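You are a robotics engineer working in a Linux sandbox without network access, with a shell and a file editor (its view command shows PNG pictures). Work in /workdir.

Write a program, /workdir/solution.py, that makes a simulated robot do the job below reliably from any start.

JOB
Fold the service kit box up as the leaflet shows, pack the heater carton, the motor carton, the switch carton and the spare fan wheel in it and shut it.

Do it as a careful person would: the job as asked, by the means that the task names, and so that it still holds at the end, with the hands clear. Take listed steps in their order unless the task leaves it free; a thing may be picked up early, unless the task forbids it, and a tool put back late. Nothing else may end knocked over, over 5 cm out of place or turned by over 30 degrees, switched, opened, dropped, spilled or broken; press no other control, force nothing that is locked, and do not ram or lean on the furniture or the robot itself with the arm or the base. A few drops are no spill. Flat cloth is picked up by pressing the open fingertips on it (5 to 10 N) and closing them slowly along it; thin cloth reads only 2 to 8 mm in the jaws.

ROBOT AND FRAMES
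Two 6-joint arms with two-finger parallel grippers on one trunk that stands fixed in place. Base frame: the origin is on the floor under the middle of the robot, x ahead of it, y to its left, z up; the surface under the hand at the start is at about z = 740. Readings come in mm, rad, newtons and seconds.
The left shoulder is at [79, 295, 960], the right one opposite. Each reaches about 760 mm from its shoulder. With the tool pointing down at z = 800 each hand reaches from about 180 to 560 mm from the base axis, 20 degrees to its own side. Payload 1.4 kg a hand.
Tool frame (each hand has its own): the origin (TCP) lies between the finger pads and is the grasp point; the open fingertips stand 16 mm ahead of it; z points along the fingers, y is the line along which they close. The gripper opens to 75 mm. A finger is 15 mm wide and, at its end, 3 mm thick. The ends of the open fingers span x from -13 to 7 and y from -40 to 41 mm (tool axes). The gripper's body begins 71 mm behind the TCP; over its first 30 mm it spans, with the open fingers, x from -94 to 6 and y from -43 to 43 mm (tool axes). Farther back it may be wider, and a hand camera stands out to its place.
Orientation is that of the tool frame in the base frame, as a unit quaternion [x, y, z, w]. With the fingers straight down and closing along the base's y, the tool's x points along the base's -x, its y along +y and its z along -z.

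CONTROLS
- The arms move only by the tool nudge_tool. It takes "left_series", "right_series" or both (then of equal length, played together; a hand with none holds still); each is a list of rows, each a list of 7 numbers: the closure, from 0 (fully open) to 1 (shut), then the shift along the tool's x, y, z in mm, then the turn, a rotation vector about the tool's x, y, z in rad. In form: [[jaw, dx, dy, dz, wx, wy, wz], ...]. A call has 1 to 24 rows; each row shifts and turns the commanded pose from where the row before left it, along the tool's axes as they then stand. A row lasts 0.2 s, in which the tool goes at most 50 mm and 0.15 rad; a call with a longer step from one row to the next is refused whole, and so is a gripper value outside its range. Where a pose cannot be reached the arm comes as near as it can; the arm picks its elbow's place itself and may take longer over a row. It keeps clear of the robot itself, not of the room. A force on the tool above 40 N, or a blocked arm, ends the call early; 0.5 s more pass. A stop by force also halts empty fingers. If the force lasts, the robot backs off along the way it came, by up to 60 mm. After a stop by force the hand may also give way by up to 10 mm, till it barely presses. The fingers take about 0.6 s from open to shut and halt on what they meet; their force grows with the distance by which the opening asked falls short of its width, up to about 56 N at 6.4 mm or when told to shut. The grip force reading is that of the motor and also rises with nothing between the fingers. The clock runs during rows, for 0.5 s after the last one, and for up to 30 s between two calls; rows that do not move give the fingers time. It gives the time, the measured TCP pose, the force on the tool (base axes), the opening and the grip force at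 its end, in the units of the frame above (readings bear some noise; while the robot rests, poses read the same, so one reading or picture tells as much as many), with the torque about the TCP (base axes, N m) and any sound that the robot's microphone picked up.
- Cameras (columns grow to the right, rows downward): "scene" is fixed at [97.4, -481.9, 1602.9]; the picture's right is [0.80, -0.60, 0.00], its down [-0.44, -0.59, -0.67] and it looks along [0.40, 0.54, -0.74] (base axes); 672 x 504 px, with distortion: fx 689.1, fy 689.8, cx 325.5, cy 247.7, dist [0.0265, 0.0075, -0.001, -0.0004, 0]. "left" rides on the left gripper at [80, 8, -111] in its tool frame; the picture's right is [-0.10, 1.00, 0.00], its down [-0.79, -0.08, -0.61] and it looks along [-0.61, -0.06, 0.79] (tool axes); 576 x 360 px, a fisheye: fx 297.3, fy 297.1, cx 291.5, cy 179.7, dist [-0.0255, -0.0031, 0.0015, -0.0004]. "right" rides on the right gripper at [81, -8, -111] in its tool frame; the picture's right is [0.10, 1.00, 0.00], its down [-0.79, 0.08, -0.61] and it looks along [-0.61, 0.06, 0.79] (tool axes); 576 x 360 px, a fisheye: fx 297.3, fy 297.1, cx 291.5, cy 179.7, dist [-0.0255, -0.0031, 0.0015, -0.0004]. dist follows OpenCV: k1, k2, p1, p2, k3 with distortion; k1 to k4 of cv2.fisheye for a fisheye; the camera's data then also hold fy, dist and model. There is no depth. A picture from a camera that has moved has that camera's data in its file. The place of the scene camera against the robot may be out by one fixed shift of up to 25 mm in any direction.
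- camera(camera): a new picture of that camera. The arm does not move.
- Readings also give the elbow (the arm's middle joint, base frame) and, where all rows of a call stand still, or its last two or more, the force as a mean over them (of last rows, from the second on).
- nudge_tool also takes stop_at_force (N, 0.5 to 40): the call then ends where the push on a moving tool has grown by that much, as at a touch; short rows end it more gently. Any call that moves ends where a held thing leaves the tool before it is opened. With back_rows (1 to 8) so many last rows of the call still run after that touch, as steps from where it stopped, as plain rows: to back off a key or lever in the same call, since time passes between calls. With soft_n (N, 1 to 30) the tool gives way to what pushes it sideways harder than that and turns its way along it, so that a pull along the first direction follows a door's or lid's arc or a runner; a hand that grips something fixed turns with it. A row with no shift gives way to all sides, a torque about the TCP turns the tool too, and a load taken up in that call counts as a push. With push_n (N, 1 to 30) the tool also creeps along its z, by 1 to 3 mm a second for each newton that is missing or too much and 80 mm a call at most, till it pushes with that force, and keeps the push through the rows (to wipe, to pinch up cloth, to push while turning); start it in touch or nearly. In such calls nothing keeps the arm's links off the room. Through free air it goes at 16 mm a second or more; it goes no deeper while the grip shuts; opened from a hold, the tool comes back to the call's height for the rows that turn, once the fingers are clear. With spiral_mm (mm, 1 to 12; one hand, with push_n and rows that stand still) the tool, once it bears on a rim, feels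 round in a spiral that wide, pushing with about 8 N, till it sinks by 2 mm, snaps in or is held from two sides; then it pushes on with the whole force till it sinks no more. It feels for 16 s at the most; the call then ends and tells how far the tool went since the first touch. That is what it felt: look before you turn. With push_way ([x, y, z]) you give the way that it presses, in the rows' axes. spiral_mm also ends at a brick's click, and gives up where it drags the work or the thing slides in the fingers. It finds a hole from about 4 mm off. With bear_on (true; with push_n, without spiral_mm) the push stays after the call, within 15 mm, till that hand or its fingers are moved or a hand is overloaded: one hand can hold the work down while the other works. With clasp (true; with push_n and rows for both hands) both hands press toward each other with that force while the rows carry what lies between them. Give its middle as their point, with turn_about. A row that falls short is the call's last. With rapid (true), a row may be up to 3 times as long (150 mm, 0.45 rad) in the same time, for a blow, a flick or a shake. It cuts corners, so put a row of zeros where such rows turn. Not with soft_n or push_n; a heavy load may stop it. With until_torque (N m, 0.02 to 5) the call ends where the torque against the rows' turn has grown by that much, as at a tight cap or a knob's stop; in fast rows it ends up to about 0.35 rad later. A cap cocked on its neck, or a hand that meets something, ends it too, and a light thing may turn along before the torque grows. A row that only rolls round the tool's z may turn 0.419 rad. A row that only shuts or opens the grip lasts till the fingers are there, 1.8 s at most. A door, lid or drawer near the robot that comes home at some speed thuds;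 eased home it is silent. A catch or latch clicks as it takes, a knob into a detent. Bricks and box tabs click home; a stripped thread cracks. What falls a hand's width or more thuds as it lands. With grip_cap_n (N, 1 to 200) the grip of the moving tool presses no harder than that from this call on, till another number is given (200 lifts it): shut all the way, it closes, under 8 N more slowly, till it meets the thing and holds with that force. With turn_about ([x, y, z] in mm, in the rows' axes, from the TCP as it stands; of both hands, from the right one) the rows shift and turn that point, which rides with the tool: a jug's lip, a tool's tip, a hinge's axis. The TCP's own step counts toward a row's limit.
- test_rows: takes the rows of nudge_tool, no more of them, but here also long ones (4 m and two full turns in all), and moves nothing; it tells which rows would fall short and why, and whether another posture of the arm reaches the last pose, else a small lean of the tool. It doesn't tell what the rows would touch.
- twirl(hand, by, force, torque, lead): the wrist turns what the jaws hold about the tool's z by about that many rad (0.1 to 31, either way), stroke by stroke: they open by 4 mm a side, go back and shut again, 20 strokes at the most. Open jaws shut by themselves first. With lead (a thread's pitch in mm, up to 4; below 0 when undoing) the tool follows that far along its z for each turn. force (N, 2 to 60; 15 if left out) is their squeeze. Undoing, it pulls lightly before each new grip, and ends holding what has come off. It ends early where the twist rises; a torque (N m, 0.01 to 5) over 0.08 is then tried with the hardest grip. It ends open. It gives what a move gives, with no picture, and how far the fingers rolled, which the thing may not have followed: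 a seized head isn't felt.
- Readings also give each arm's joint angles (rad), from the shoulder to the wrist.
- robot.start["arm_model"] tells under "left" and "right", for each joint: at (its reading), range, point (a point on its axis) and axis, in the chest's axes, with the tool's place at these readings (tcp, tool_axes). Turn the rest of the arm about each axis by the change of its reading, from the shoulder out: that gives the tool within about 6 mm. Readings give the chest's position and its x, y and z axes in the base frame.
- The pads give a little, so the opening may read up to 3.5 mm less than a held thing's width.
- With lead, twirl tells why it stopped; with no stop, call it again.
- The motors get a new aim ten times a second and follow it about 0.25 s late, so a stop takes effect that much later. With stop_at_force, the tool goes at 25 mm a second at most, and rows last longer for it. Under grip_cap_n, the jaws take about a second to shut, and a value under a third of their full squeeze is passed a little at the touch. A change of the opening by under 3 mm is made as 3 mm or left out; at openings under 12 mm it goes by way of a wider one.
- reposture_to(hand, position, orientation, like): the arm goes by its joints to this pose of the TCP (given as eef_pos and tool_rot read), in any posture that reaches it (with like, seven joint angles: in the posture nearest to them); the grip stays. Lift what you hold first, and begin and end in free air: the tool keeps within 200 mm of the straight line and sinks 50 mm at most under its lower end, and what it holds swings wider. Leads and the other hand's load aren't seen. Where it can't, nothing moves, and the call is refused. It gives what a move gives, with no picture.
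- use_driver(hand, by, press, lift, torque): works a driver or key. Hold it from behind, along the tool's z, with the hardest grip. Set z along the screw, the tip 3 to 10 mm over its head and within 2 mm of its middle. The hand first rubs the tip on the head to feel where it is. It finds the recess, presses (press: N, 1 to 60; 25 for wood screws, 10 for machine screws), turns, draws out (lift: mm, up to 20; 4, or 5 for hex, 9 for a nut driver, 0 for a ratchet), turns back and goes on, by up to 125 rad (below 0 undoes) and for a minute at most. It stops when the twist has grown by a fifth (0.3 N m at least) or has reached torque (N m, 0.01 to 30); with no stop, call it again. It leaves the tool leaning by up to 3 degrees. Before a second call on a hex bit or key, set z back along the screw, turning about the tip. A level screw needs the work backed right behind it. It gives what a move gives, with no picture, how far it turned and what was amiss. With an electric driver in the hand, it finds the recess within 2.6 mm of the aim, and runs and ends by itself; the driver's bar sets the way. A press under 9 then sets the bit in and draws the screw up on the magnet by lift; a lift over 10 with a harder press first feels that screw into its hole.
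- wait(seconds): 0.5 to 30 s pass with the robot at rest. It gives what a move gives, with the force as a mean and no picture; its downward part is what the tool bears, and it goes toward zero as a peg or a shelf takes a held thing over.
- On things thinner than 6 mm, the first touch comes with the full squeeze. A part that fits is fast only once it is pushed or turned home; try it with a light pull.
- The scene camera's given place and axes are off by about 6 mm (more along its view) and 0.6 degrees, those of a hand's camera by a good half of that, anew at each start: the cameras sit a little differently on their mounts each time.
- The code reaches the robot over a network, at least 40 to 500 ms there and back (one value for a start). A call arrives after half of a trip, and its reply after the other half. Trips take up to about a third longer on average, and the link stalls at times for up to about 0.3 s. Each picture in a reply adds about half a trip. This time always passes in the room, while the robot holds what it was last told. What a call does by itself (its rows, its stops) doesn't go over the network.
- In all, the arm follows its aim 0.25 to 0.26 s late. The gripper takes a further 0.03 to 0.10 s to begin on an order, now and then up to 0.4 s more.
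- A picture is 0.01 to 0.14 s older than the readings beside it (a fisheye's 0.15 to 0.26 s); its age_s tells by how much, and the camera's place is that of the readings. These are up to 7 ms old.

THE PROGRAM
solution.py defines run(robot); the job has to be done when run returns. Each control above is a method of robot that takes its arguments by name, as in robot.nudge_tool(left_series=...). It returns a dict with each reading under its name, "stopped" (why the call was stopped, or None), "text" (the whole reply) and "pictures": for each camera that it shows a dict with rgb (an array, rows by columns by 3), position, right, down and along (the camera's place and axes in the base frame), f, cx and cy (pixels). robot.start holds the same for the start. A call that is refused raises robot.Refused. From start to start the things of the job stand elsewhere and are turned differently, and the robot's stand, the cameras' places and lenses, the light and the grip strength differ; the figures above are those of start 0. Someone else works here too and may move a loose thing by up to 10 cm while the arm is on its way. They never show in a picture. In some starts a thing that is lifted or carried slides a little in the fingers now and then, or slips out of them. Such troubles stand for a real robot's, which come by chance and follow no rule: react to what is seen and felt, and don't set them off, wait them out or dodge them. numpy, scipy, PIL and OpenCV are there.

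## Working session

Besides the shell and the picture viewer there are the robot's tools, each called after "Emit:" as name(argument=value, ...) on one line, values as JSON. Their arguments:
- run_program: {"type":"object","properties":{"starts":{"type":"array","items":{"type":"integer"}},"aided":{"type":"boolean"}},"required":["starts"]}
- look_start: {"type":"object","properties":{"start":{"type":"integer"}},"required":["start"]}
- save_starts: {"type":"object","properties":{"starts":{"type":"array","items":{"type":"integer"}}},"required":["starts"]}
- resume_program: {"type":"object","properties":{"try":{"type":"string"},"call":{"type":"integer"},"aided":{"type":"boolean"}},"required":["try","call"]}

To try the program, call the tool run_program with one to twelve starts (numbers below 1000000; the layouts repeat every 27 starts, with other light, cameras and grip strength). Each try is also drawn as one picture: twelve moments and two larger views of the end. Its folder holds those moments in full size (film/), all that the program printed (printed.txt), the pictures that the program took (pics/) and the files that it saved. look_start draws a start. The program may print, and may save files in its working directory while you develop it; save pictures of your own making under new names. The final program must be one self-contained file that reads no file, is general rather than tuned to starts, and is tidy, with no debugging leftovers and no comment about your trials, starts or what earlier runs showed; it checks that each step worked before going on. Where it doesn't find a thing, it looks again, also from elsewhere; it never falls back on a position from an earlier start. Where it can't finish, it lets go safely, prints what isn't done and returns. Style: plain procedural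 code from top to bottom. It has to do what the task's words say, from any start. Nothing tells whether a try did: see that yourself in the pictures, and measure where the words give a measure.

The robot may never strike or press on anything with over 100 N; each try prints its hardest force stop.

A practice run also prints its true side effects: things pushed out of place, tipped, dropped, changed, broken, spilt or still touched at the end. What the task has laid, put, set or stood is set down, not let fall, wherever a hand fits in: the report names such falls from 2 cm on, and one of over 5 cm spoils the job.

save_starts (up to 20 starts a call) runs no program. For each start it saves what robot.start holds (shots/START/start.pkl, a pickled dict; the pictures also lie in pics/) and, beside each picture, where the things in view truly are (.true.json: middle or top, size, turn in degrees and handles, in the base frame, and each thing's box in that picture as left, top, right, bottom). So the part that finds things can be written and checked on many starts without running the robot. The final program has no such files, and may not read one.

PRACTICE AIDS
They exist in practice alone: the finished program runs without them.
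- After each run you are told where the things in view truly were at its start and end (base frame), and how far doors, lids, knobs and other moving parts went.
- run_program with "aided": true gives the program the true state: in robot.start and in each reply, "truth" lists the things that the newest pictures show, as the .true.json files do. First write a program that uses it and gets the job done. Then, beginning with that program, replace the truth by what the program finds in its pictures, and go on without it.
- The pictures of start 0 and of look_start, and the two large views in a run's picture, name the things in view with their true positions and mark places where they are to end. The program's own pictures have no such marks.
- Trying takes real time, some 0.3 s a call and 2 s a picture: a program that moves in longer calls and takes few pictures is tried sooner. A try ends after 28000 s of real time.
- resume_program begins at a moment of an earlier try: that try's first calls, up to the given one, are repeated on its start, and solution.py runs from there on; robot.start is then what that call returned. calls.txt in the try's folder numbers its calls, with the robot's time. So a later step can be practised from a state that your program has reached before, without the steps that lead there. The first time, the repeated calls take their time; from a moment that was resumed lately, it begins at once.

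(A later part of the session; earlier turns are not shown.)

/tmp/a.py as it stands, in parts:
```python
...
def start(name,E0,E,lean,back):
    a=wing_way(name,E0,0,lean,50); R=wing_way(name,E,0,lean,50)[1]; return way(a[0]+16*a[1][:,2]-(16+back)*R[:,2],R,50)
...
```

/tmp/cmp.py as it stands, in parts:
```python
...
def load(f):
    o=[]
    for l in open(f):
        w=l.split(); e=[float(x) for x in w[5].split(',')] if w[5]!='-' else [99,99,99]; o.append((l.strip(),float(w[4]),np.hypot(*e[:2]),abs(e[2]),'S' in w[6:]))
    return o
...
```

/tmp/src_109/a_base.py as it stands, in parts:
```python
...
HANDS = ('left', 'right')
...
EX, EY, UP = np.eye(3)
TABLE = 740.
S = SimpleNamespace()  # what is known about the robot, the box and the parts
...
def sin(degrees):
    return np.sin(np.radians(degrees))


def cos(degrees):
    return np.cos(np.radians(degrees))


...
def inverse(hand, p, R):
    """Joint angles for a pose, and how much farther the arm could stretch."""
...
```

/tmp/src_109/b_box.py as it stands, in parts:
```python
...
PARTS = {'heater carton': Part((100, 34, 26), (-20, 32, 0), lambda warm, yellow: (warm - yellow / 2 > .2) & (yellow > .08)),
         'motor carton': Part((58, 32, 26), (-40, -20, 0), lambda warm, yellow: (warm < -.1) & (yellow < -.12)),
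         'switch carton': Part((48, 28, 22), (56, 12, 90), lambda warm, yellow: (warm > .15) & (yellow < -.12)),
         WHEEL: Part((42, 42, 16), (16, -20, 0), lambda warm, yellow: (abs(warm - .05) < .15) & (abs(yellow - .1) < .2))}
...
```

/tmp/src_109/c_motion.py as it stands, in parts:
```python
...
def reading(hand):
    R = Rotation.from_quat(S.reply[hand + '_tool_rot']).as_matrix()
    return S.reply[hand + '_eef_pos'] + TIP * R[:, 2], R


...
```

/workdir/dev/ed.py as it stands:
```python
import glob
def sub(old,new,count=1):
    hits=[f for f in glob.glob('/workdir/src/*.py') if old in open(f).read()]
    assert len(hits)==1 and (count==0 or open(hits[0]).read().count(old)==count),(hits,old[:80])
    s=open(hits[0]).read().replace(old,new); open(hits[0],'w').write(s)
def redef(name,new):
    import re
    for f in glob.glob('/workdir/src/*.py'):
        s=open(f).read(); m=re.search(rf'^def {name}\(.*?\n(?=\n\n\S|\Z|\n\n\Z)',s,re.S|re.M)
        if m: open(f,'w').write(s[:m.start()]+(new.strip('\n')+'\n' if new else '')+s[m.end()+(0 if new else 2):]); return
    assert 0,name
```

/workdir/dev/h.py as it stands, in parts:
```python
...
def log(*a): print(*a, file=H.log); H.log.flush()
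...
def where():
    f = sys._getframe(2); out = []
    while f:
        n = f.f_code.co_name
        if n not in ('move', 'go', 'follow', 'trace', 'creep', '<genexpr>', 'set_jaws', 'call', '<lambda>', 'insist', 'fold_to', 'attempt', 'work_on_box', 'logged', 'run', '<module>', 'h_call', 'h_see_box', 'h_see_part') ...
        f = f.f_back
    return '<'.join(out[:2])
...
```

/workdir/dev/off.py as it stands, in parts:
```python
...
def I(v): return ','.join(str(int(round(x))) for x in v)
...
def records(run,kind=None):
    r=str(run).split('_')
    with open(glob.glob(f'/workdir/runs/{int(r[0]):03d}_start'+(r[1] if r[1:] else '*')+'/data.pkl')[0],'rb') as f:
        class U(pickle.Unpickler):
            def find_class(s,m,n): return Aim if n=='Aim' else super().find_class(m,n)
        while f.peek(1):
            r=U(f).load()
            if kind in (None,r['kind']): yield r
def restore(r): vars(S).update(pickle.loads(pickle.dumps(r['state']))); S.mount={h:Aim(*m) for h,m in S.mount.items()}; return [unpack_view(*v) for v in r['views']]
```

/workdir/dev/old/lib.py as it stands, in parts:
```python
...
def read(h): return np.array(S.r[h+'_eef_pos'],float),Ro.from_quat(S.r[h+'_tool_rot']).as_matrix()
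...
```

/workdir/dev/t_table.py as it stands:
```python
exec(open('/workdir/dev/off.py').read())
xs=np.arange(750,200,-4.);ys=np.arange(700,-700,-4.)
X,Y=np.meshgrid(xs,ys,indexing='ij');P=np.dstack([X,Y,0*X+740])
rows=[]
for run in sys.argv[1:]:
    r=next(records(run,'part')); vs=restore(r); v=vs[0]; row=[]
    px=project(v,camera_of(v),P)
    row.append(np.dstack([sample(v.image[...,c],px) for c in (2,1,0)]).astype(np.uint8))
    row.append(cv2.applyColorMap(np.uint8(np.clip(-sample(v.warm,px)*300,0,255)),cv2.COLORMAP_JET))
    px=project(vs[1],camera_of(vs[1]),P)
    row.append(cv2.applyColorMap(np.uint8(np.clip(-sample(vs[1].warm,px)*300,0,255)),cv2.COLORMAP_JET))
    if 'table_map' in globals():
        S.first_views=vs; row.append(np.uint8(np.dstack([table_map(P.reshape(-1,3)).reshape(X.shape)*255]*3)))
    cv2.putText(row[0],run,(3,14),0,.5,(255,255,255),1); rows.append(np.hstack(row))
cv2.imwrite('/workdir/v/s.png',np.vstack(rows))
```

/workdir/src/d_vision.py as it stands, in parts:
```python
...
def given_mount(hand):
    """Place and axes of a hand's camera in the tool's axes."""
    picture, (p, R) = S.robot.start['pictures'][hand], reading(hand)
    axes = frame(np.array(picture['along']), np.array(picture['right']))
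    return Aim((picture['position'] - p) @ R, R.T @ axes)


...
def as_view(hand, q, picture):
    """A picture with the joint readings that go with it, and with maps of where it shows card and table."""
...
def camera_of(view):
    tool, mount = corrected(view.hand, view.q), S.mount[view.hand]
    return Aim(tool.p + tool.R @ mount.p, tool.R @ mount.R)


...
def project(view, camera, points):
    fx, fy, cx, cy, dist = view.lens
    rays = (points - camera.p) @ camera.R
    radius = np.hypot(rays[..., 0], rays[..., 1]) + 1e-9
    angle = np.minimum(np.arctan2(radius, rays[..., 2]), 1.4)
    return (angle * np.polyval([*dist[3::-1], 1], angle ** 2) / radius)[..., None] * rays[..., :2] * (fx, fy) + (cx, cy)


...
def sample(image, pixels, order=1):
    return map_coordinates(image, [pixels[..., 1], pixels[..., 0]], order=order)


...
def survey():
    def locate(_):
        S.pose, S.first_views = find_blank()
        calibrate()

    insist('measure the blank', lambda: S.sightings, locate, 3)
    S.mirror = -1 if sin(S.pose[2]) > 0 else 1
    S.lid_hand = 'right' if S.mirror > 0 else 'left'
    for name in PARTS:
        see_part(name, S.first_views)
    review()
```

```bash
cd /workdir; cat src/a_base.py; cat dev/off.py
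```

```text
"""Fold the service kit box, pack the four parts into it and shut it.

Lengths are in mm, forces in N and angles in degrees (joint angles in rad). The hand cameras do all the seeing.
The box frame has its origin under the middle of the floor panel, y toward the lid, z up and x toward the robot;
where the lid points to the robot's left it is a mirrored frame, so that one set of moves serves both ways round.
"""
import itertools
import re
from collections import namedtuple
from types import SimpleNamespace

import cv2
import numpy as np
from scipy.ndimage import gaussian_filter, map_coordinates
from scipy.optimize import least_squares
from scipy.spatial.distance import cdist
from scipy.spatial.transform import Rotation

HANDS = ('left', 'right')
SIDE = {'left': 1, 'right': -1}
EX, EY, UP = np.eye(3)
TABLE = 740.
S = SimpleNamespace()  # what is known about the robot, the box and the parts


class Trouble(Exception):
    """A step went wrong and may be tried again."""


class GiveUp(Exception):
    """A step cannot be finished."""


# ---------------------------------------------------------------- geometry

def unit(v):
    return np.asarray(v, float) / np.linalg.norm(v)


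def cross(a, b):
    return np.array([a[1] * b[2] - a[2] * b[1], a[2] * b[0] - a[0] * b[2], a[0] * b[1] - a[1] * b[0]])


def rotation(vector):
    return cv2.Rodrigues(np.asarray(vector, float))[0]


def turn(axis, degrees):
    return rotation(np.radians(degrees) * axis)


def turn_vector(R):
    return Rotation.from_matrix(R).as_rotvec()


def frame(z, x):
    z = unit(z)
    x = unit(x - z * (x @ z))
    return np.array([x, cross(z, x), z]).T


def sin(degrees):
    return np.sin(np.radians(degrees))


def cos(degrees):
    return np.cos(np.radians(degrees))


def wrap(degrees, period=360):
    return (degrees + period / 2) % period - period / 2


def outside(points, outline):
    """Distance of plane points from a convex, counter-clockwise outline; 0 within it."""
    edges = np.roll(outline, -1, 0) - outline
    offsets = points[:, None] - outline
    along = np.clip((offsets * edges).sum(2) / (edges * edges).sum(1), 0, 1)
    beyond = (offsets[..., 0] * edges[:, 1] > offsets[..., 1] * edges[:, 0]).any(1)
    return beyond * np.linalg.norm(offsets - along[..., None] * edges, axis=2).min(1)


# ---------------------------------------------------------------- the arms

LOW = np.array([-2.58, -1.536, 0.035, -1.536, -1.536, -2.059])
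HIGH = np.array([2.58, 2.059, 3.054, 1.536, 1.536, 2.059])
STIFFNESS = np.array([80., 80, 80, 10, 10, 10])  # N m per rad
UPPER_ARM, FOREARM, WRIST, ELBOW_OFFSET = 264., 252.3, 74., 0.2402
TIP = 16.  # poses are those of the point between the fingertips, this far ahead of the TCP
WRIST_TO_TIP = np.array([44.4, 0, 182.2])


def shoulder(hand):
    return np.array([60., 300. * SIDE[hand], 960.])


def inverse(hand, p, R):
    """Joint angles for a pose, and how much farther the arm could stretch."""
    wrist = p - R @ WRIST_TO_TIP - shoulder(hand)
    yaw = np.arctan2(wrist[1], wrist[0])
    out = np.array([np.cos(yaw), np.sin(yaw), 0])
    across, z = cross(UP, out), R[:, 2]
    pitch = np.arctan2(z @ out, z[2]) % (2 * np.pi)
    link = np.sin(pitch) * out + np.cos(pitch) * UP
    x = cross(across, link)
    span = wrist - WRIST * link - 20 * out
    length = np.linalg.norm(span)
    bend = np.arccos(np.clip((length ** 2 - UPPER_ARM ** 2 - FOREARM ** 2) / (2 * UPPER_ARM * FOREARM), -1, 1))
    lift = np.arctan2(span @ out, span[2]) - np.arctan2(FOREARM * np.sin(bend), UPPER_ARM + FOREARM * np.cos(bend))
    elbow = bend + ELBOW_OFFSET
    roll = np.arctan2(R[:, 0] @ cross(z, x), R[:, 0] @ x)
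    q = np.array([-yaw, lift, elbow, pitch - lift - elbow, np.arcsin(np.clip(z @ across, -1, 1)), -roll])
    return q, UPPER_ARM + FOREARM - length


def forward(hand, q):
    """Pose of the fingertips, and the axis and place of each joint."""
    out = np.array([np.cos(q[0]), -np.sin(q[0]), 0])
    across = cross(UP, out)
    links = [np.sin(a) * out + np.cos(a) * UP for a in (q[1], q[1] + q[2] - ELBOW_OFFSET, q[1] + q[2] + q[3])]
    places = np.cumsum([shoulder(hand), 20 * out, UPPER_ARM * links[0], FOREARM * links[1], WRIST * links[2], 0 * UP], 0)
    swivel = cross(across, links[2])
    z = links[2] * np.cos(q[4]) + across * np.sin(q[4])
    x = swivel * np.cos(q[5]) - cross(z, swivel) * np.sin(q[5])
    R = np.array([x, cross(z, x), z]).T
    return places[5] + R @ WRIST_TO_TIP, R, np.array([-UP, across, across, across, -swivel, -z]), places


def sag(q):
    """How far the links give under the arm's own weight beyond what the motors read, joint by joint."""
    upper, fore, hand = np.sin([q[1], q[1] + q[2] - ELBOW_OFFSET, q[1] + q[2] + q[3]])
    return np.array([0, .018 * (upper + .6 * fore + .18 * hand) - .029, .01, .014 * hand, 0, 0])


def finger_points(step):
    """Surface of one finger in tool axes, with its pad at y = 0 and its back toward +y."""
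    depths = [0, 8, 16, 26, 36, 46, 56, 66, 80]
    points = []
    for depth in np.arange(0, 80.1, step):
        thickness = np.interp(depth, depths, [2.8, 4.2, 5.6, 7.5, 11.5, 16, 20, 24, 24])
        edge = -np.interp(depth, depths, [5, 13, 19, 25, 31, 38, 45, 54, 70])
        points += [(5, thickness, -depth), (edge / 2, thickness, -depth), (edge, .7 * thickness, -depth)]
    return np.array(points)


def hand_model():
    """Points on the hand; the fourth column is the share of the opening by which a point moves."""
    finger = finger_points(10)
    points = [(x, side * y * back, z, side / 2) for x, y, z in finger for side in (1, -1) for back in (0, 1)]
    points += [(x, y, z, 0) for x in np.linspace(-94, 6, 6) for y in np.linspace(-46, 46, 6) for z in (-87, -117)]
    points += [(36 * cos(a) - 44, 36 * sin(a), -z, 0) for z in (136, 161, 186, 211) for a in range(0, 360, 36)]
    points += [(x, 0, -141, 0) for x in (10, 30, 50)]
    points += [(x, y, z, 0) for x in (68, 88, 108) for y in (-26, 0, 26) for z in (-157, -137, -117)]
    return np.array(points)


HAND = hand_model()
SHUT_FINGERS = np.vstack([finger_points(2)[:99] * [1, side, 1] for side in (1, -1)])
# Balls round the forearm (0), the two wrist links (1, 2) and the hand (3): link, centre, radius.
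BALLS = np.array([
    (0, 0, 0, -200, 30), (0, 0, 0, -144, 30), (0, 0, 0, -80, 26), (1, 0, 0, -67, 49), (1, -75, -8, -16, 26),
    (1, -85, -13, 19, 13), (1, -85, 19, -15, 15), (1, -81, 13, 14, 17), (1, -50, 0, -2, 32), (2, -2, 0, 4, 36),
    (2, 0, 0, 60, 22), (3, -95, -52, -79, 12), (3, -95, 54, -82, 12), (3, -50, -50, -81, 9), (3, -50, 57, -71, 11),
    (3, -7, -64, -81, 7), (3, -3, 65, -81, 7), (3, -50, 0, -54, 12), (3, -8, 0, -26, 12), (3, 4, 0, -8, 15),
    (3, 93, 0, -143, 10), (3, 87, 0, -120, 7), (3, 35, 0, -133, 9)])


def hand_points(p, R, width):
    return p + (HAND[:, :3] + np.outer(HAND[:, 3], width * EY)) @ R.T


def arm_balls(hand, p, R):
    _, _, axes, places = forward(hand, inverse(hand, p, R)[0])
    across, swivel = axes[1], -axes[4]
    links = [frame(places[3] - places[2], cross(across, places[3] - places[2])),
             frame(places[4] - places[3], swivel), frame(R[:, 2], swivel), R]
    link = BALLS[:, 0]
    centres = np.array([places[3], places[4], places[4], p])[link]
    return np.c_[centres + np.einsum('kij,kj->ki', np.array(links)[link], BALLS[:, 1:4]), BALLS[:, 4]]


def apart(balls, others):
    return (cdist(balls[:, :3], others[:, :3]) - balls[:, 3, None] - others[:, 3]).min()


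import pickle,glob,sys,json,time
exec(''.join(open(f).read() for f in sorted(glob.glob('/workdir/src/[a-g]_*.py'))))
S.errors={h:np.zeros(9) for h in HANDS}; S.angles=dict.fromkeys(PANELS,0.); S.parts={}; S.sizes={n:p.size for n,p in PARTS.items()}; S.mirror=1; S.carried=None; S.latched=False; S.place=None; S.sightings=[]; S.lid_hand='right'; S.aim={h:home(h) for h in HANDS}; S.jaws=dict.fromkeys(HANDS,0.)
def I(v): return ','.join(str(int(round(x))) for x in v)
def things(k):
    T={}
    for c in ('scene','left','right'):
        t=json.load(open(f'/workdir/shots/{k}/pics/000_{c}.true.json')); T.update({x['name']:x for x in (t.get('things',t) if isinstance(t,dict) else t)})
    return T
def layout(k):
    T=things(k); b=T['service kit box']; S.pose=np.array([*b['centre'][:2],wrap(b['yaw']+90)]); S.mirror=-1 if sin(S.pose[2])>0 else 1; S.lid_hand='right' if S.mirror>0 else 'left'
    S.parts={n:np.array([*T[n]['centre'][:2],TABLE,T[n]['yaw']]) for n in PARTS}; S.angles=dict.fromkeys(PANELS,0.)
def unpack_view(hand,q,n,lens,png):
    v=as_view(hand,q,dict(zip(('f','fy','cx','cy','dist'),lens),rgb=cv2.imdecode(png,1))); v.n=n; return v
def records(run,kind=None):
    r=str(run).split('_')
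    with open(glob.glob(f'/workdir/runs/{int(r[0]):03d}_start'+(r[1] if r[1:] else '*')+'/data.pkl')[0],'rb') as f:
        class U(pickle.Unpickler):
            def find_class(s,m,n): return Aim if n=='Aim' else super().find_class(m,n)
        while f.peek(1):
            r=U(f).load()
            if kind in (None,r['kind']): yield r
def restore(r): vars(S).update(pickle.loads(pickle.dumps(r['state']))); S.mount={h:Aim(*m) for h,m in S.mount.items()}; return [unpack_view(*v) for v in r['views']]
```

```bash
cd /workdir; sed -i 's/^def table_is_free(p): return .*/def table_is_free(p): return p[:,0].min()>300 and p[:,0].max()<640 and p[:,1].max()<YMAX and p[:,1].min()>-YMAX\nimport os; YMAX=float(os.environ.get("YMAX",999))/' dev/t_pack.py; (YMAX=385 python dev/t_pack.py $(seq 0 13) > /tmp/p1.txt &  YMAX=385 python dev/t_pack.py $(seq 14 26) > /tmp/p2.txt; wait); cat /tmp/p1.txt /tmp/p2.txt
```

```text
0 | heP:l0.20 mo RAKE ('left', 55, 90) 0.12 moP:l0.02 sw RAKE ('right', 40, -90) 0.16 swP:r0.05 spP:r0.25 3s
1 sp>435,-350,180:r0.26 | heP:l0.25 moP:l0.20 swP:r0.22 spP:r0.25 3s
2 mo>435,300,180:l0.11 sw>545,250,0:l-0.01 | he RAKE ('left', 65, 90) -0.02 heP:l0.09 moP:l0.30 swP:l0.27 spP:r0.25 4s
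3 mo>435,350,180:l0.24 | heP:l0.25 moP:l0.30 swP:r0.27 spP:r0.23 2s
4 sw>490,-350,0:r0.21 | heP:l0.25 mo>490,350,180:l-0.09 moP:l0.30 swP:r0.27 sp>490,-350,0:r-0.02 spP:r0.25 4s
5 sp>600,-300,180:r0.08 | heP:l0.25 moP:l0.02 swP:r0.27 spP:r0.04 3s
Could not move the spare fan wheel out of the way this time: none
Could not move the spare fan wheel out of the way this time: none
Could not move the spare fan wheel out of the way this time: none
Could not move the spare fan wheel out of the way this time: none
Could not move the spare fan wheel out of the way this time: none
Could not move the spare fan wheel out of the way this time: none
Could not move the spare fan wheel out of the way this time: none
Could not move the spare fan wheel out of the way this time: none
6 sp RAKE ('right', 35, 90) 0.18 TROUBLE TROUBLE TROUBLE TROUBLE TROUBLE TROUBLE TROUBLE TROUBLE GIVEUP move the spare fan wheel out of the way 3s
7 sw>490,-350,180:r0.23 sp>380,-350,180:r0.23 | heP:l0.25 mo RAKE ('left', 65, 90) -0.05 mo>490,350,0:l-0.09 moP:l0.30 swP:r0.27 spP:r0.25 6s
8 mo>600,350,0:l-0.14 sp>380,-300,180:r0.22 | heP:l-0.08 moP:l0.20 swP:r0.27 spP:r0.30 4s
Could not move the spare fan wheel out of the way this time: none
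Could not move the spare fan wheel out of the way this time: none
Could not move the spare fan wheel out of the way this time: none
Could not move the spare fan wheel out of the way this time: none
Could not move the spare fan wheel out of the way this time: none
Could not move the spare fan wheel out of the way this time: none
Could not move the spare fan wheel out of the way this time: none
Could not move the spare fan wheel out of the way this time: none
Could not move the spare fan wheel out of the way this time: none
9 he>435,300,180:l0.26 TROUBLE TROUBLE TROUBLE TROUBLE TROUBLE TROUBLE TROUBLE TROUBLE TROUBLE GIVEUP move the spare fan wheel out of the way 18s
10 he>435,350,0:l0.27 sw>435,-350,0:r0.17 sp>545,-250,180:r0.20 | heP:l0.25 moP:l0.03 swP:r0.27 spP:r0.27 5s
11 sw>435,-350,180:r0.24 sp>545,-350,180:r0.13 | heP:l0.25 moP:l0.26 swP:r0.27 spP:r0.25 5s
12 | heP:l-0.01 mo>490,350,0:l0.08 moP:l0.20 swP:r0.27 spP:r0.30 2s
13 sw>435,-350,0:r0.22 sp>545,-350,0:r0.07 | heP:l0.25 moP:l0.02 swP:r0.27 spP:r0.25 3s
14 sw>435,-350,0:r0.19 sp>545,-350,0:r0.09 | heP:l0.25 moP:l0.25 swP:r0.27 spP:r0.25 3s
15 | heP:l-0.01 moP:l0.30 swP:r0.05 spP:r0.25 1s
Could not move the motor carton out of the way this time: none
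Could not move the motor carton out of the way this time: none
Could not move the motor carton out of the way this time: none
Could not move the motor carton out of the way this time: none
Could not move the motor carton out of the way this time: none
Could not move the motor carton out of the way this time: none
Could not move the motor carton out of the way this time: none
Could not move the motor carton out of the way this time: none
Could not move the motor carton out of the way this time: none
16 TROUBLE TROUBLE TROUBLE TROUBLE TROUBLE TROUBLE TROUBLE TROUBLE TROUBLE GIVEUP move the motor carton out of the way 4s
Could not move the motor carton out of the way this time: none
Could not move the motor carton out of the way this time: none
Could not move the motor carton out of the way this time: none
Could not move the motor carton out of the way this time: none
Could not move the motor carton out of the way this time: none
Could not move the motor carton out of the way this time: none
Could not move the motor carton out of the way this time: none
Could not move the motor carton out of the way this time: none
Could not move the motor carton out of the way this time: none
17 TROUBLE TROUBLE TROUBLE TROUBLE TROUBLE TROUBLE TROUBLE TROUBLE TROUBLE GIVEUP move the motor carton out of the way 12s
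18 sw>490,-350,0:r0.22 sp>380,-350,0:r0.16 | heP:l0.23 moP:l0.20 swP:r0.27 spP:r0.25 5s
19 he>435,300,180:l0.24 mo>600,-250,45:r-0.03 | heP:l0.25 moP:r0.20 sw>435,-350,180:r0.11 swP:r0.27 spP:r0.25 3s
20 sw>435,-300,0:r0.18 | heP:l0.25 moP:l0.20 swP:r0.27 spP:r0.29 3s
21 sw>490,-350,0:r0.09 | heP:l0.25 moP:l0.03 swP:r0.27 sp>490,300,0:l-0.10 spP:l0.30 4s
Could not move the switch carton out of the way this time: none
Could not move the switch carton out of the way this time: none
Could not move the switch carton out of the way this time: none
Could not move the switch carton out of the way this time: none
Could not move the switch carton out of the way this time: none
Could not move the switch carton out of the way this time: none
Could not move the switch carton out of the way this time: none
Could not move the switch carton out of the way this time: none
Could not move the switch carton out of the way this time: none
22 he>490,350,180:l0.26 TROUBLE TROUBLE TROUBLE TROUBLE TROUBLE TROUBLE TROUBLE TROUBLE TROUBLE GIVEUP move the switch carton out of the way 5s
Could not move the heater carton out of the way this time: none
Could not move the heater carton out of the way this time: none
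Could not move the heater carton out of the way this time: none
Could not move the heater carton out of the way this time: none
Could not move the heater carton out of the way this time: none
Could not move the heater carton out of the way this time: none
Could not move the heater carton out of the way this time: none
Could not move the heater carton out of the way this time: none
Could not move the heater carton out of the way this time: none
23 TROUBLE TROUBLE TROUBLE TROUBLE TROUBLE TROUBLE TROUBLE TROUBLE TROUBLE GIVEUP move the heater carton out of the way 3s
Could not move the heater carton out of the way this time: none
Could not move the heater carton out of the way this time: none
Could not move the heater carton out of the way this time: none
Could not move the heater carton out of the way this time: none
Could not move the heater carton out of the way this time: none
Could not move the heater carton out of the way this time: none
Could not move the heater carton out of the way this time: none
Could not move the heater carton out of the way this time: none
Could not move the heater carton out of the way this time: none
24 TROUBLE TROUBLE TROUBLE TROUBLE TROUBLE TROUBLE TROUBLE TROUBLE TROUBLE GIVEUP move the heater carton out of the way 3s
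25 sp>435,-350,180:r0.22 | heP:l0.25 moP:l0.20 swP:r0.05 spP:r0.25 5s
Could not move the heater carton out of the way this time: none
Could not move the heater carton out of the way this time: none
Could not move the heater carton out of the way this time: none
Could not move the heater carton out of the way this time: none
Could not move the heater carton out of the way this time: none
Could not move the heater carton out of the way this time: none
Could not move the heater carton out of the way this time: none
Could not move the heater carton out of the way this time: none
Could not move the heater carton out of the way this time: none
26 TROUBLE TROUBLE TROUBLE TROUBLE TROUBLE TROUBLE TROUBLE TROUBLE TROUBLE GIVEUP move the heater carton out of the way 4s
```

```bash
cd /workdir; sed -n 1,30p src/d_vision.py; ls runs | tail -30; python dev/t_table.py 113_9 113_1 113_12 113_16
```

```text
# ---------------------------------------------------------------- the hand cameras

def given_mount(hand):
    """Place and axes of a hand's camera in the tool's axes."""
    picture, (p, R) = S.robot.start['pictures'][hand], reading(hand)
    axes = frame(np.array(picture['along']), np.array(picture['right']))
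    return Aim((picture['position'] - p) @ R, R.T @ axes)


def ramp(values, low, high):
    return np.clip((values - low) / (high - low), 0, 1)


def as_view(hand, q, picture):
    """A picture with the joint readings that go with it, and with maps of where it shows card and table."""
    image = gaussian_filter(picture['rgb'].astype(np.float32), (.6, .6, 0))
    red, green, blue = np.log(image + 6).transpose(2, 0, 1)
    lit, warm, yellow = ramp(image.max(2), 22, 36), red - green, green - blue
    return SimpleNamespace(
        hand=hand, q=q, image=image, lens=[picture[key] for key in ('f', 'fy', 'cx', 'cy', 'dist')],
        warmth=image[..., 0] - image[..., 1], shade=red, warm=warm, yellow=yellow,
        card=lit * ramp(warm, .08, .16) * ramp(warm - yellow / 2, .23, .17) * ramp(yellow, .12, .22),
        table=lit * ramp(-warm, .12, .25) * ramp(yellow, -.02, .06))


def snap(hand):
    call('wait', seconds=.5)  # a picture is older than its readings, and the arm is slow to settle
    return as_view(hand, inverse(hand, *reading(hand))[0], call('camera', camera=hand)['pictures'][hand])


096_start5
097_start0
097_start25
097_start7
097_start8
098_start0
099_start0
100_start25
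101_start0
101_start25
101_start8
102_start25
102_start8
103_start25
104_start25
104_start8
105_start8
106_start8
107_start8
108_start8
109_start12
109_start14
109_start2
110_start2
111_start2
112_start14
113_start1
113_start12
113_start16
113_start9
```

View /workdir/v/s.png

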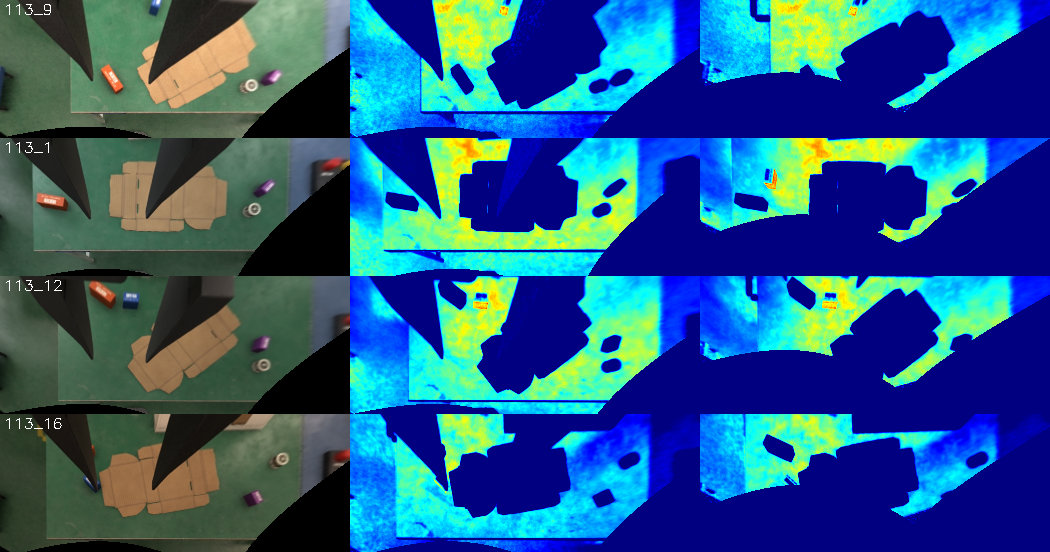

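```bash
cd /workdir; cat > /tmp/l.py <<'E'
exec(open('/workdir/dev/off.py').read())
import os
T=json.load(open('/workdir/shots/9/pics/000_scene.true.json')); print(T if isinstance(T,list) else T.keys()); 
print([x['name'] for x in (T.get('things',T) if isinstance(T,dict) else T)])
print(sorted(map(int,os.listdir('/workdir/shots'))))
have={}
for d in sorted(glob.glob('/workdir/runs/*/data.pkl')):
    n=d.split('/')[3]
    if int(n[:3])<85: continue
    try:
        r=next(records(n[:3]+'_'+n.split('start')[1],'part'))
        if len(r['views'])==4: have.setdefault(int(n.split('start')[1]),[]).append(n[:3])
    except Exception as e: pass
print(have)
E
python /tmp/l.py 2>&1 | cut -c1-1500; cat dev/h.py
```

```text
dict_keys(['time_s', 'things'])
['service kit box', 'heater carton', 'service kit box inside', 'motor carton', 'switch carton', 'spare fan wheel', 'service kit box right front ear', 'service kit box inner wall', 'service kit box wall top', 'service kit box front wall', 'service kit box right side', 'service kit box right back ear', 'service kit box right lid wing', 'service kit box left front ear', 'service kit box back wall', 'service kit box lid']
[0, 1, 2, 3, 4, 5, 6, 7, 8, 9, 10, 11, 12, 13, 14, 15, 16, 17, 18, 19, 20, 21, 22, 23, 24, 25, 26]
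{5: ['090'], 0: ['097', '101'], 25: ['097', '101', '102', '104'], 7: ['097'], 8: ['101', '102', '104'], 12: ['109', '113'], 14: ['109'], 2: ['109'], 1: ['113'], 16: ['113'], 9: ['113']}


# ================================================================ development harness
import pickle, sys, time
H = SimpleNamespace(n=0, truth={}, off=np.zeros(2), shown={}, bx='', data=[], views=[], step=0)
def log(*a): print(*a, file=H.log); H.log.flush()
def I(v): return ','.join(str(int(round(x))) for x in v)
def tname(n):
    e = {'near': 'right' if S.mirror > 0 else 'left', 'far': 'left' if S.mirror > 0 else 'right'}
    w = n.split()
    if w[0] in e: return e[w[0]] + ' ' + ' '.join(w[1:]).replace('wing', 'lid wing')
    return {'front': 'front wall', 'top': 'wall top', 'inner': 'inner wall', 'back': 'back wall', 'lid': 'lid', 'flap': 'lid flap', 'floor': '?'}[n]
def sn(n): return ''.join(w[0] for w in n.split()).upper() if ' ' in n else n
def tangles(): return {n: H.truth[tname(n)]['now'] for n in PANELS if tname(n) in H.truth}
def tpose():
    b = H.truth.get('service kit box')
    return b and np.array([*(b['centre'][:2] + H.off), wrap(b['yaw'] + 90)])
def tpart(n):
    t = H.truth.get(n)
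    return t and np.array([*(t['centre'][:2] + H.off), t['foot_top_z'][0], t['yaw']])
def keep(r):
    if r.get('truth') is not None:
        H.fresh = {t['name'].replace('service kit box ', ''): t for t in r['truth']}; H.truth.update(H.fresh)
def where():
    f = sys._getframe(2); out = []
    while f:
        n = f.f_code.co_name
        if n not in ('move', 'go', 'follow', 'trace', 'creep', '<genexpr>', 'set_jaws', 'call', '<lambda>', 'insist', 'fold_to', 'attempt', 'work_on_box', 'logged', 'run', '<module>', 'h_call', 'h_see_box', 'h_see_part') and f.f_code.co_filename == __file__: out.append(f'{n}:{f.f_lineno}' if not out else n)
        f = f.f_back
    return '<'.join(out[:2])
_call = call
def h_call(control, **kw):
    r = _call(control, **kw); H.n += 1; keep(r)
    if control == 'test_rows':
        if 'fall short' in r['text']: log('   no:', r['text'][:110].replace('\n', ' '))
    elif control == 'wait': pass
    elif control != 'camera':
        hs = ''
        for h in HANDS:
            if h + '_series' in kw:
                a = actual(h); ax = box_frame()[1]
                hs += f" {h[0]}:{I(to_box(a).p)} e{I((a.p - S.aim[h].p) @ ax)} F{I(r[h + '_force'] @ ax)} o{opening(h):.0f} g{r[h + '_finger_force']:.0f}"
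        ex = [l for l in r['text'].split('\n') if not l.startswith(('time_s', 'left_', 'right_', 'chest', 'left joints allow', 'right joints allow', 'stopped in row', 'stops so far'))]
        ch = ''
        if H.aided:
            T = tangles(); ch = ' '.join(f'{sn(n)}={v:.0f}' for n, v in T.items() if abs(v - H.shown.get(n, 0)) > 1.5); H.shown.update({n: v for n, v in T.items() if abs(v - H.shown.get(n, 0)) > 1.5})
        log(f"#{H.n} {where()}{hs} | {ch}" + (f" STOP {r['stopped'][:150]}" if r['stopped'] else '') + ''.join(' >> ' + l[:150] for l in ex))
        if FILM and any(w in where() for w in FILM): r2 = _call('camera', camera='scene'); H.n += 1; keep(r2)
    else: H.views.append((H.n, r['pictures'][kw['camera']]))
    return r
call = h_call
def pack_views(views): return [(v.hand, v.q, v.n, v.lens, v.jpg) for v in views]
_snap = snap
def snap(hand):
    v = _snap(hand); v.n = H.n; v.jpg = cv2.imencode('.png', H.views.pop()[1]['rgb'])[1]; return v
def record(kind, views, **more):
    H.data.append(dict(kind=kind, n=H.n, where=where(), views=pack_views(views), state={k: ({h: tuple(m) for h, m in S.mount.items()} if k == 'mount' else pickle.loads(pickle.dumps(getattr(S, k, None)))) for k in ('pose', 'angles', 'mirror', 'errors', 'mount', 'parts', 'carried', 'latched')},
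                       tpose=tpose() if H.aided else None, tangles=tangles() if H.aided else None, tparts={n: tpart(n) for n in PARTS} if H.aided else None, **more))
    with open('data.pkl', 'ab') as f: pickle.dump(H.data.pop(), f)
_see_box = see_box
def h_see_box(views, unsure=()):
    record('box', views, unsure=list(unsure)); old = dict(S.angles); t0 = time.process_time()
    cams = _see_box(views, unsure)
    msg = ''
    if H.aided:
        T = tangles(); tp = tpose()
        if SEE:
            d = np.r_[S.pose[:2] - tp[:2], wrap(S.pose[2] - tp[2])]; bad = ' '.join(f'{sn(n)}={S.angles[n]:.0f}/{v:.0f}' for n, v in T.items() if abs(S.angles[n] - v) > 5)
            msg = f' err {np.round(d, 1).tolist()} {bad}' + (' BAD' if abs(d).max() > 4 or any(abs(S.angles[n] - v) > 10 for n, v in T.items()) else '')
        if SEE < 2: S.pose = tp; S.angles.update(T)
    log(f"   SEE#{H.n} {where()} {I(S.pose)}", ' '.join(f'{sn(n)}={v:.0f}' for n, v in S.angles.items() if abs(v - old[n]) > 3 or n in unsure and len(unsure) < 6) + msg + (' tip ' + I((cams[0].p - cams[0].R @ S.mount[views[0].hand].R.T @ S.mount[views[0].hand].p - actual(views[0].hand).p) @ box_frame()[1]) if len(views) == 1 else ''))
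    return cams
see_box = h_see_box
_see_part = see_part
def h_see_part(name, views):
    record('part', views, name=name); ok = None; msg = ''
    if SEE or not H.aided: ok = _see_part(name, views)
    if H.aided and tpart(name) is not None:
        t = tpart(name)
        if ok and SEE: msg = f'err {np.round(np.r_[S.parts[name][:3] - t[:3], wrap(S.parts[name][3] - t[3], 180)], 1).tolist()}'
        elif SEE: msg = 'BAD'
        if SEE < 2: S.parts[name] = t; ok = True
    log('   PART', name, ok and I(S.parts[name]), ok and I(to_box(Aim(S.parts[name][:3], np.eye(3))).p), msg)
    return ok
see_part = h_see_part
_calibrate = calibrate
def calibrate():
    log('   blank', I(S.pose)); _calibrate()
    if H.aided: H.off = np.zeros(2); H.off = (S.pose - tpose())[:2]
    log('   CAL', np.round(S.pose, 1), 'off', np.round(H.off, 1), H.aided and tpose()[2], *[f'{I(np.degrees(S.errors[h][:6]) * 10)}/{I(S.errors[h][6:])}' for h in HANDS])
_fit_blank = fit_blank
def fit_blank(view, poses):
    record('blank', [view], poses=poses); f = _fit_blank(view, poses); log('   fit', view.hand, round(f[0]), I(f[2])); return f
_choose, _with_hold = choose, with_hold
def describe(o): return f'{o.hand} {o.score:.2f} ' + ' '.join(str(x) for x in (o.shape if isinstance(o.shape, tuple) else ()) if not isinstance(x, (np.ndarray, tuple))) + f' z{I(100 * to_box(o.aims[1]).R[:, 2])} x{I(100 * to_box(o.aims[1]).R[:, 0])}'
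def choose(options, skip=0):
    o = _choose(options, skip); log('   OPT', where(), describe(o), len(options)); return o
def with_hold(options, spots, skip=0):
    o = _with_hold(options, spots, skip); log('   OPT', where(), describe(o), len(options), 'hold', I(to_box(S.aim[other(o.hand)]).p[:2])); return o
_insist = insist
def insist(task, done, act, tries=4, anyway=False):
    def logged(k):
        dump(f'c{H.n}'); log(f'=== {task} try {k} (call {H.n}, step {H.step})')
        try: act(k)
        except Trouble as t:
            log('   TROUBLE', t)
            if HALT: raise RuntimeError('halt')
            raise
    _insist(task, done, logged, tries, anyway)
def dump(name):
    d = {k: v for k, v in vars(S).items() if k not in ('robot', 'reply', 'first_views')}
    d = {k: ({h: tuple(a) for h, a in v.items()} if k in ('aim', 'mount') else v) for k, v in d.items()}
    pickle.dump((d, H.n, H.off, H.step, H.truth, pack_views(getattr(S, 'first_views', []))), open(f'state_{name}.pkl', 'wb'))
def unpack_view(hand, q, n, lens, png):
    v = as_view(hand, q, dict(zip(('f', 'fy', 'cx', 'cy', 'dist'), lens), rgb=cv2.imdecode(png, 1))); v.n, v.jpg = n, png; return v
_print = print
def run(robot):
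    H.log = open('log.txt', 'w'); H.aided = robot.start.get('truth') is not None; keep(robot.start)
    if STATE:
        import base64
        d, H.n, H.off, H.step, H.truth, fv = pickle.loads(base64.b64decode(STATE)); vars(S).update(d); S.robot, S.reply = robot, robot.start; S.place = d.get('place'); S.sightings = d.get('sightings', [1]); S.usual_errors = d.get('usual_errors', dict(S.errors)); S.sizes = d.get('sizes') or {n: p.size for n, p in PARTS.items()}
        S.aim = {h: Aim(*a) for h, a in S.aim.items()}; S.mount = {h: Aim(*a) for h, a in S.mount.items()}; S.first_views = [unpack_view(*v) for v in fv]
    else: begin(robot)
    try:
        if 'prepare' in globals(): prepare()
        if 'experiment' in globals(): return experiment()
        for H.step in range(H.step, min(UNTIL, len(STEPS))):
            dump(f'c{H.n}'); log(f'##### step {H.step} {STEPS[H.step][0]} (call {H.n}) t={S.reply["time_s"]:.0f}')
            STEPS[H.step][1]()
        H.step += 1; dump(f'c{H.n}'); log('##### END', H.n, f't={S.reply["time_s"]:.0f}')
        if UNTIL > 10: call('wait', seconds=20); review(['back', 'lid'])
    except (Trouble, GiveUp, RuntimeError) as e: log('##### FAILED', repr(e)); call('camera', camera='scene')
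    except Exception:
        import traceback; log(traceback.format_exc()[-1200:])
```

```bash
cd /workdir; cat > dev/t_edge.py <<'E'
exec(open('/workdir/dev/off.py').read())
import matplotlib; matplotlib.use('Agg'); import matplotlib.pyplot as plt
def steps(view, side):
    xs, ys = np.arange(330, 640, 4.), np.arange(250, 700, 2.) * side
    best = np.zeros(len(ys))
    for slope in np.linspace(-.04, .04, 9):
        P = np.dstack(np.broadcast_arrays(xs[:, None], ys + slope * (xs[:, None] - 480), TABLE))
        a, b = (project(view, camera_of(view), P + d * side * EY) for d in (-4, 4))
        ok = (sample(view.table, a) > .5) & (sample(view.table, b) > .5)
        g = np.log(view.image.sum(2) + 18)
        d = np.where(ok, sample(g, a) - sample(g, b), np.nan)
        m = np.nan_to_num(np.nanmedian(d, 0)) * (ok.sum(0) > 20)
        best = np.where(abs(m) > abs(best), m, best)
    return ys, best
import warnings; warnings.simplefilter('ignore')
runs = '090_5 097_0 101_0 097_25 104_25 097_7 101_8 109_12 113_12 109_14 109_2 113_1 113_16 113_9'.split()
fig, ax = plt.subplots(7, 2, figsize=(12, 11))
for run, a in zip(runs, ax.ravel()):
    vs = restore(next(records(run, 'part')))
    for v in vs[:2]: a.plot(*steps(v, 1))
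    a.set_title(run, fontsize=8, pad=1); a.set_ylim(-.1, .3); a.grid()
plt.tight_layout(); plt.savefig('/workdir/v/s.png', dpi=80)
E
python dev/t_edge.py
```

```text
Traceback (most recent call last):
  File "/workdir/dev/t_edge.py", line 2, in <module>
    import matplotlib; matplotlib.use('Agg'); import matplotlib.pyplot as plt
    ^^^^^^^^^^^^^^^^^
ModuleNotFoundError: No module named 'matplotlib'
```

View /workdir/v/s.png

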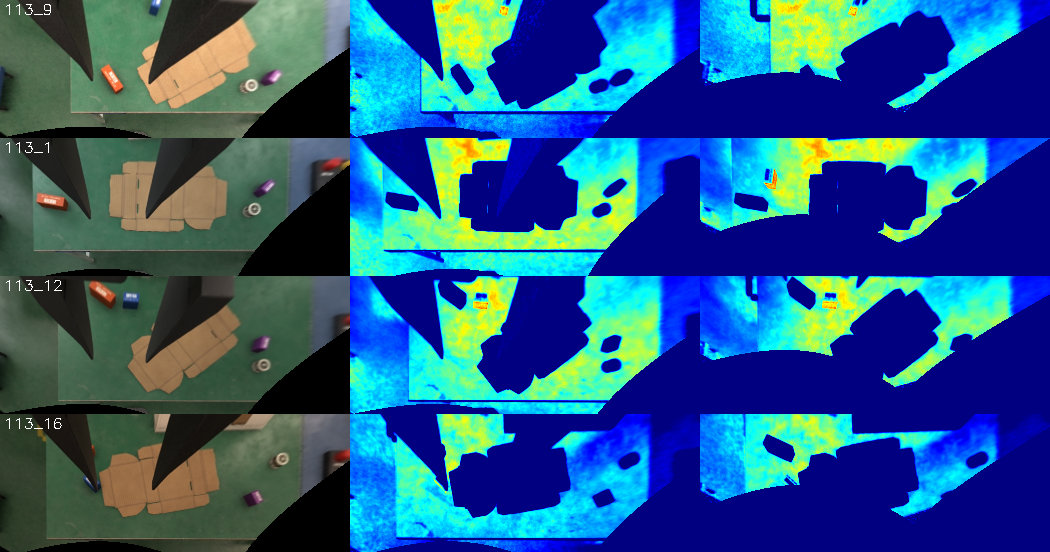

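```bash
cd /workdir; cat > dev/t_edge.py <<'E'
exec(open('/workdir/dev/off.py').read())
import warnings; warnings.simplefilter('ignore')
def steps(view, side):
    xs, ys = np.arange(330, 640, 4.), np.arange(250, 700, 2.) * side
    best = np.zeros(len(ys)); sl=best*0
    g = np.log(view.image.sum(2) + 18)
    for slope in np.linspace(-.04, .04, 9):
        P = np.dstack(np.broadcast_arrays(xs[:, None], ys + slope * (xs[:, None] - 480), TABLE))
        a, b = (project(view, camera_of(view), P + d * side * EY) for d in (-4, 4))
        ok = (sample(view.table, a) > .5) & (sample(view.table, b) > .5)
        d = np.where(ok, sample(g, a) - sample(g, b), np.nan)
        m = np.nan_to_num(np.nanmedian(d, 0)) * (ok.sum(0) > 20)
        sl = np.where(abs(m) > abs(best), slope, sl); best = np.where(abs(m) > abs(best), m, best)
    return ys, best, sl
def peaks(ys,b,sl):
    b=b.copy(); out=[]
    for _ in range(3):
        i=abs(b).argmax(); out.append(f'{ys[i]:.0f}:{b[i]:+.2f}/{sl[i]:+.2f}'); b[max(0,i-6):i+7]=0
    return ' '.join(out)
runs = '090_5 097_0 101_0 097_25 104_25 097_7 101_8 109_12 113_12 109_14 109_2 113_1 113_16 113_9'.split()
for run in runs:
    vs = restore(next(records(run, 'part')))
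    print(run, *[peaks(*steps(v, 1)) for v in vs[:2]], sep=' | ')
for k in range(27):
    st=pickle.load(open(f'/workdir/shots/{k}/start.pkl','rb')); S.robot=SimpleNamespace(start=st); S.reply=st; S.errors={h:np.zeros(9) for h in HANDS}
    S.mount={h:given_mount(h) for h in HANDS}
    v=as_view('left',inverse('left',*reading('left'))[0],st['pictures']['left'])
    print(k, I(reading('left')[0]), peaks(*steps(v,1)))
E
python dev/t_edge.py
```

```text
090_5 | 420:+0.26/+0.00 680:+0.15/+0.03 662:+0.09/+0.00 | 420:+0.63/+0.03 616:+0.08/+0.04 630:+0.06/-0.02
097_0 | 566:+0.28/-0.01 290:-0.03/+0.03 686:+0.03/-0.04 | 572:+0.30/-0.01 340:+0.03/+0.04 666:+0.03/+0.04
101_0 | 568:+0.28/+0.00 290:-0.03/+0.02 688:+0.03/+0.02 | 572:+0.31/+0.01 408:-0.03/+0.04 440:-0.02/-0.01
097_25 | 568:+0.29/-0.01 694:+0.02/+0.02 410:-0.02/+0.04 | 570:+0.33/-0.01 372:-0.04/+0.03 344:+0.04/+0.03
104_25 | 570:+0.27/+0.01 698:+0.03/+0.01 370:+0.02/-0.02 | 570:+0.31/-0.01 342:+0.05/+0.03 374:-0.04/-0.01
097_7 | 620:+0.26/+0.00 262:-0.03/+0.04 694:+0.03/+0.03 | 624:+0.29/+0.01 318:-0.03/-0.02 270:-0.03/-0.04
101_8 | 618:+0.23/+0.03 698:+0.07/-0.03 672:+0.04/+0.01 | 624:+0.26/+0.03 346:-0.04/+0.01 648:+0.03/-0.03
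109_12 | 472:+0.17/+0.01 698:+0.14/+0.04 684:+0.12/-0.04 | 474:+0.45/-0.02 586:-0.05/-0.04 276:-0.03/-0.04
113_12 | 474:+0.18/+0.02 670:+0.12/-0.04 684:+0.10/+0.01 | 468:+0.46/+0.04 584:-0.04/-0.03 274:-0.03/-0.04
109_14 | 568:+0.31/+0.00 334:+0.18/+0.03 320:+0.09/-0.04 | 570:+0.33/-0.01 376:-0.04/-0.02 294:+0.03/+0.01
109_2 | 424:+0.32/+0.00 626:+0.03/-0.04 648:+0.02/+0.02 | 426:+0.36/+0.01 456:-0.02/+0.02 616:+0.02/+0.01
113_1 | 570:+0.26/+0.02 686:+0.09/+0.00 672:+0.06/+0.00 | 572:+0.24/+0.02 646:+0.07/+0.00 632:+0.07/+0.03
113_16 | 516:+0.33/+0.00 682:+0.03/+0.02 668:+0.03/-0.03 | 522:+0.38/-0.01 372:-0.07/-0.01 386:-0.04/-0.04
113_9 | 422:+0.35/+0.00 654:+0.05/+0.03 672:+0.04/+0.04 | 424:+0.37/+0.00 274:-0.04/-0.02 452:+0.03/+0.01
0 326,221,962 580:+0.26/-0.01 698:+0.04/+0.01 292:-0.03/+0.01
1 352,178,935 548:+0.38/-0.03 618:+0.11/-0.03 600:+0.08/+0.00
2 267,74,990 528:+0.02/-0.04 262:-0.02/+0.04 402:+0.02/-0.03
3 265,70,973 520:+0.25/+0.04 284:-0.04/+0.03 534:+0.04/-0.04
4 317,235,935 576:+0.22/+0.00 614:+0.10/+0.01 594:+0.06/-0.04
5 261,77,984 408:+0.23/-0.04 574:+0.11/+0.04 524:+0.09/+0.04
6 312,121,937 478:+0.29/+0.01 344:-0.04/+0.00 304:+0.03/+0.02
7 279,576,937 638:+0.41/+0.03 296:-0.05/-0.02 682:-0.04/+0.01
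8 355,270,935 604:+0.19/-0.04 692:+0.10/-0.02 676:+0.07/+0.04
9 266,65,964 420:+0.26/+0.03 294:-0.04/-0.02 314:-0.03/+0.00
10 360,161,936 556:+0.29/+0.04 606:+0.13/-0.02 592:+0.08/+0.02
11 256,590,936 616:+0.48/-0.04 422:+0.04/-0.02 338:+0.03/+0.02
12 277,439,969 488:+0.42/+0.04 620:-0.03/+0.04 580:-0.03/+0.02
13 346,280,935 602:+0.41/+0.04 274:-0.04/-0.03 322:-0.04/-0.04
14 291,167,979 574:+0.30/+0.02 328:+0.06/-0.01 378:-0.03/-0.04
15 321,94,936 428:+0.17/-0.01 540:+0.15/-0.03 556:+0.13/+0.04
16 261,472,936 494:+0.47/-0.03 586:-0.03/-0.03 282:-0.03/+0.04
17 334,315,937 632:+0.28/+0.01 324:+0.08/+0.03 388:-0.06/+0.04
18 280,279,959 612:+0.42/+0.04 684:-0.04/-0.01 668:-0.04/+0.03
19 271,45,935 412:+0.45/-0.01 662:-0.03/+0.01 286:-0.03/+0.03
20 314,241,935 610:+0.04/+0.04 512:-0.03/+0.00 458:-0.03/+0.01
21 304,250,960 618:+0.19/-0.03 694:+0.10/+0.04 680:+0.06/-0.04
22 266,68,965 416:+0.25/+0.03 526:+0.03/-0.02 552:+0.02/+0.04
23 301,556,936 564:+0.42/+0.03 690:-0.03/-0.02 430:-0.03/+0.03
24 285,175,1001 522:+0.10/+0.04 392:+0.03/-0.04 298:+0.02/-0.04
25 327,216,937 570:+0.06/-0.04 668:+0.03/-0.02 302:-0.02/+0.01
26 213,508,997 550:+0.51/+0.04 352:-0.04/-0.03 666:-0.03/+0.01
```

```bash
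cd /workdir; cat > /tmp/e.py <<'E'
exec(open('/workdir/dev/ed.py').read())
redef('table_is_free', '''def table_edge(side):
    """How far the table reaches to one side. The floor has its colour, but begins with a straight step in brightness."""
    ys, steps = np.arange(300, 700, 2.), 0
    points = np.dstack(np.broadcast_arrays(np.arange(330, 640, 4.)[:, None], ys * side, TABLE))
    for view in S.first_views:
        near, far = (project(view, camera_of(view), points + gap * side * EY) for gap in (-6, 6))
        other_things = np.minimum(sample(view.table, near), sample(view.table, far)) < .5
        step = np.ma.array(sample(view.shade, near) - sample(view.shade, far), mask=other_things)
        steps += np.ma.median(step, 0).filled(0) * (step.count(0) > 20)
    return side * ys[steps.argmax() if steps.max() > .2 else -1]


def table_is_free(points):
    """Whether the first pictures show bare table, or the blank on it, at and round these points."""
    ring = [(22 * cos(a), 22 * sin(a), 0) for a in range(0, 360, 45)]
    points = (points[points[:, 2] < TABLE + 1, None] + ring).reshape(-1, 3)
    bare = np.max([sample(view.table + view.card, project(view, camera_of(view), points)) for view in S.first_views], 0)
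    return S.edges[0] < points[:, 1].min() and points[:, 1].max() < S.edges[1] and bare.min() > .5
''')
sub('''    S.lid_hand = 'right' if S.mirror > 0 else 'left'
    for name in PARTS:''','''    S.lid_hand = 'right' if S.mirror > 0 else 'left'
    S.edges = table_edge(-1), table_edge(1)
    for name in PARTS:''')
E
python /tmp/e.py; cat > /tmp/t.py <<'E'
exec(open('/workdir/dev/off.py').read())
for run in '090_5 097_0 101_0 097_25 104_25 097_7 101_8 109_12 113_12 109_14 109_2 113_1 113_16 113_9'.split():
    S.first_views = restore(next(records(run, 'part')))
    S.edges=table_edge(-1),table_edge(1)
    rows={x:[y for y in range(-700,701,10) if table_is_free(np.array([[x,y,TABLE]]))] for x in (340,450,560,640)}
    print(run, S.edges, {x:(r[0],r[-1]) if r else None for x,r in rows.items()})
E
python /tmp/t.py
```

```text
090_5 (np.float64(-698.0), np.float64(420.0)) {340: (-570, 390), 450: (-570, 390), 560: (-570, 390), 640: (-570, 390)}
097_0 (np.float64(-698.0), np.float64(570.0)) {340: (-420, 540), 450: (-420, 540), 560: (-430, 540), 640: (-430, 540)}
101_0 (np.float64(-698.0), np.float64(570.0)) {340: (-420, 540), 450: (-420, 540), 560: (-420, 540), 640: (-420, 540)}
097_25 (np.float64(-698.0), np.float64(568.0)) {340: (-430, 540), 450: (-430, 540), 560: (-430, 540), 640: (-420, 540)}
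104_25 (np.float64(-698.0), np.float64(570.0)) {340: (-420, 540), 450: (-420, 540), 560: (-420, 540), 640: (-420, 540)}
097_7 (np.float64(-698.0), np.float64(622.0)) {340: (-370, 590), 450: (-370, 590), 560: (-380, 590), 640: (-630, 590)}
101_8 (np.float64(-698.0), np.float64(618.0)) {340: (-370, 590), 450: (-380, 590), 560: (-380, 590), 640: (-380, 470)}
109_12 (np.float64(-698.0), np.float64(474.0)) {340: (-520, 450), 450: (-520, 450), 560: (-520, 450), 640: (-520, 410)}
113_12 (np.float64(-698.0), np.float64(470.0)) {340: (-520, 440), 450: (-520, 440), 560: (-520, 440), 640: (-520, 410)}
109_14 (np.float64(-698.0), np.float64(572.0)) {340: (-420, 540), 450: (-420, 540), 560: (-420, 540), 640: (-430, 540)}
109_2 (np.float64(-698.0), np.float64(426.0)) {340: (-570, 400), 450: (-570, 400), 560: (-570, 400), 640: (-570, 400)}
113_1 (np.float64(-698.0), np.float64(570.0)) {340: (-420, 540), 450: (-420, 540), 560: (-420, 540), 640: (-660, 540)}
113_16 (np.float64(-698.0), np.float64(518.0)) {340: (-470, 490), 450: (-470, 490), 560: (-470, 490), 640: (-470, 490)}
113_9 (np.float64(-698.0), np.float64(424.0)) {340: (-570, 400), 450: (-570, 400), 560: (-570, 400), 640: (-570, 400)}
```

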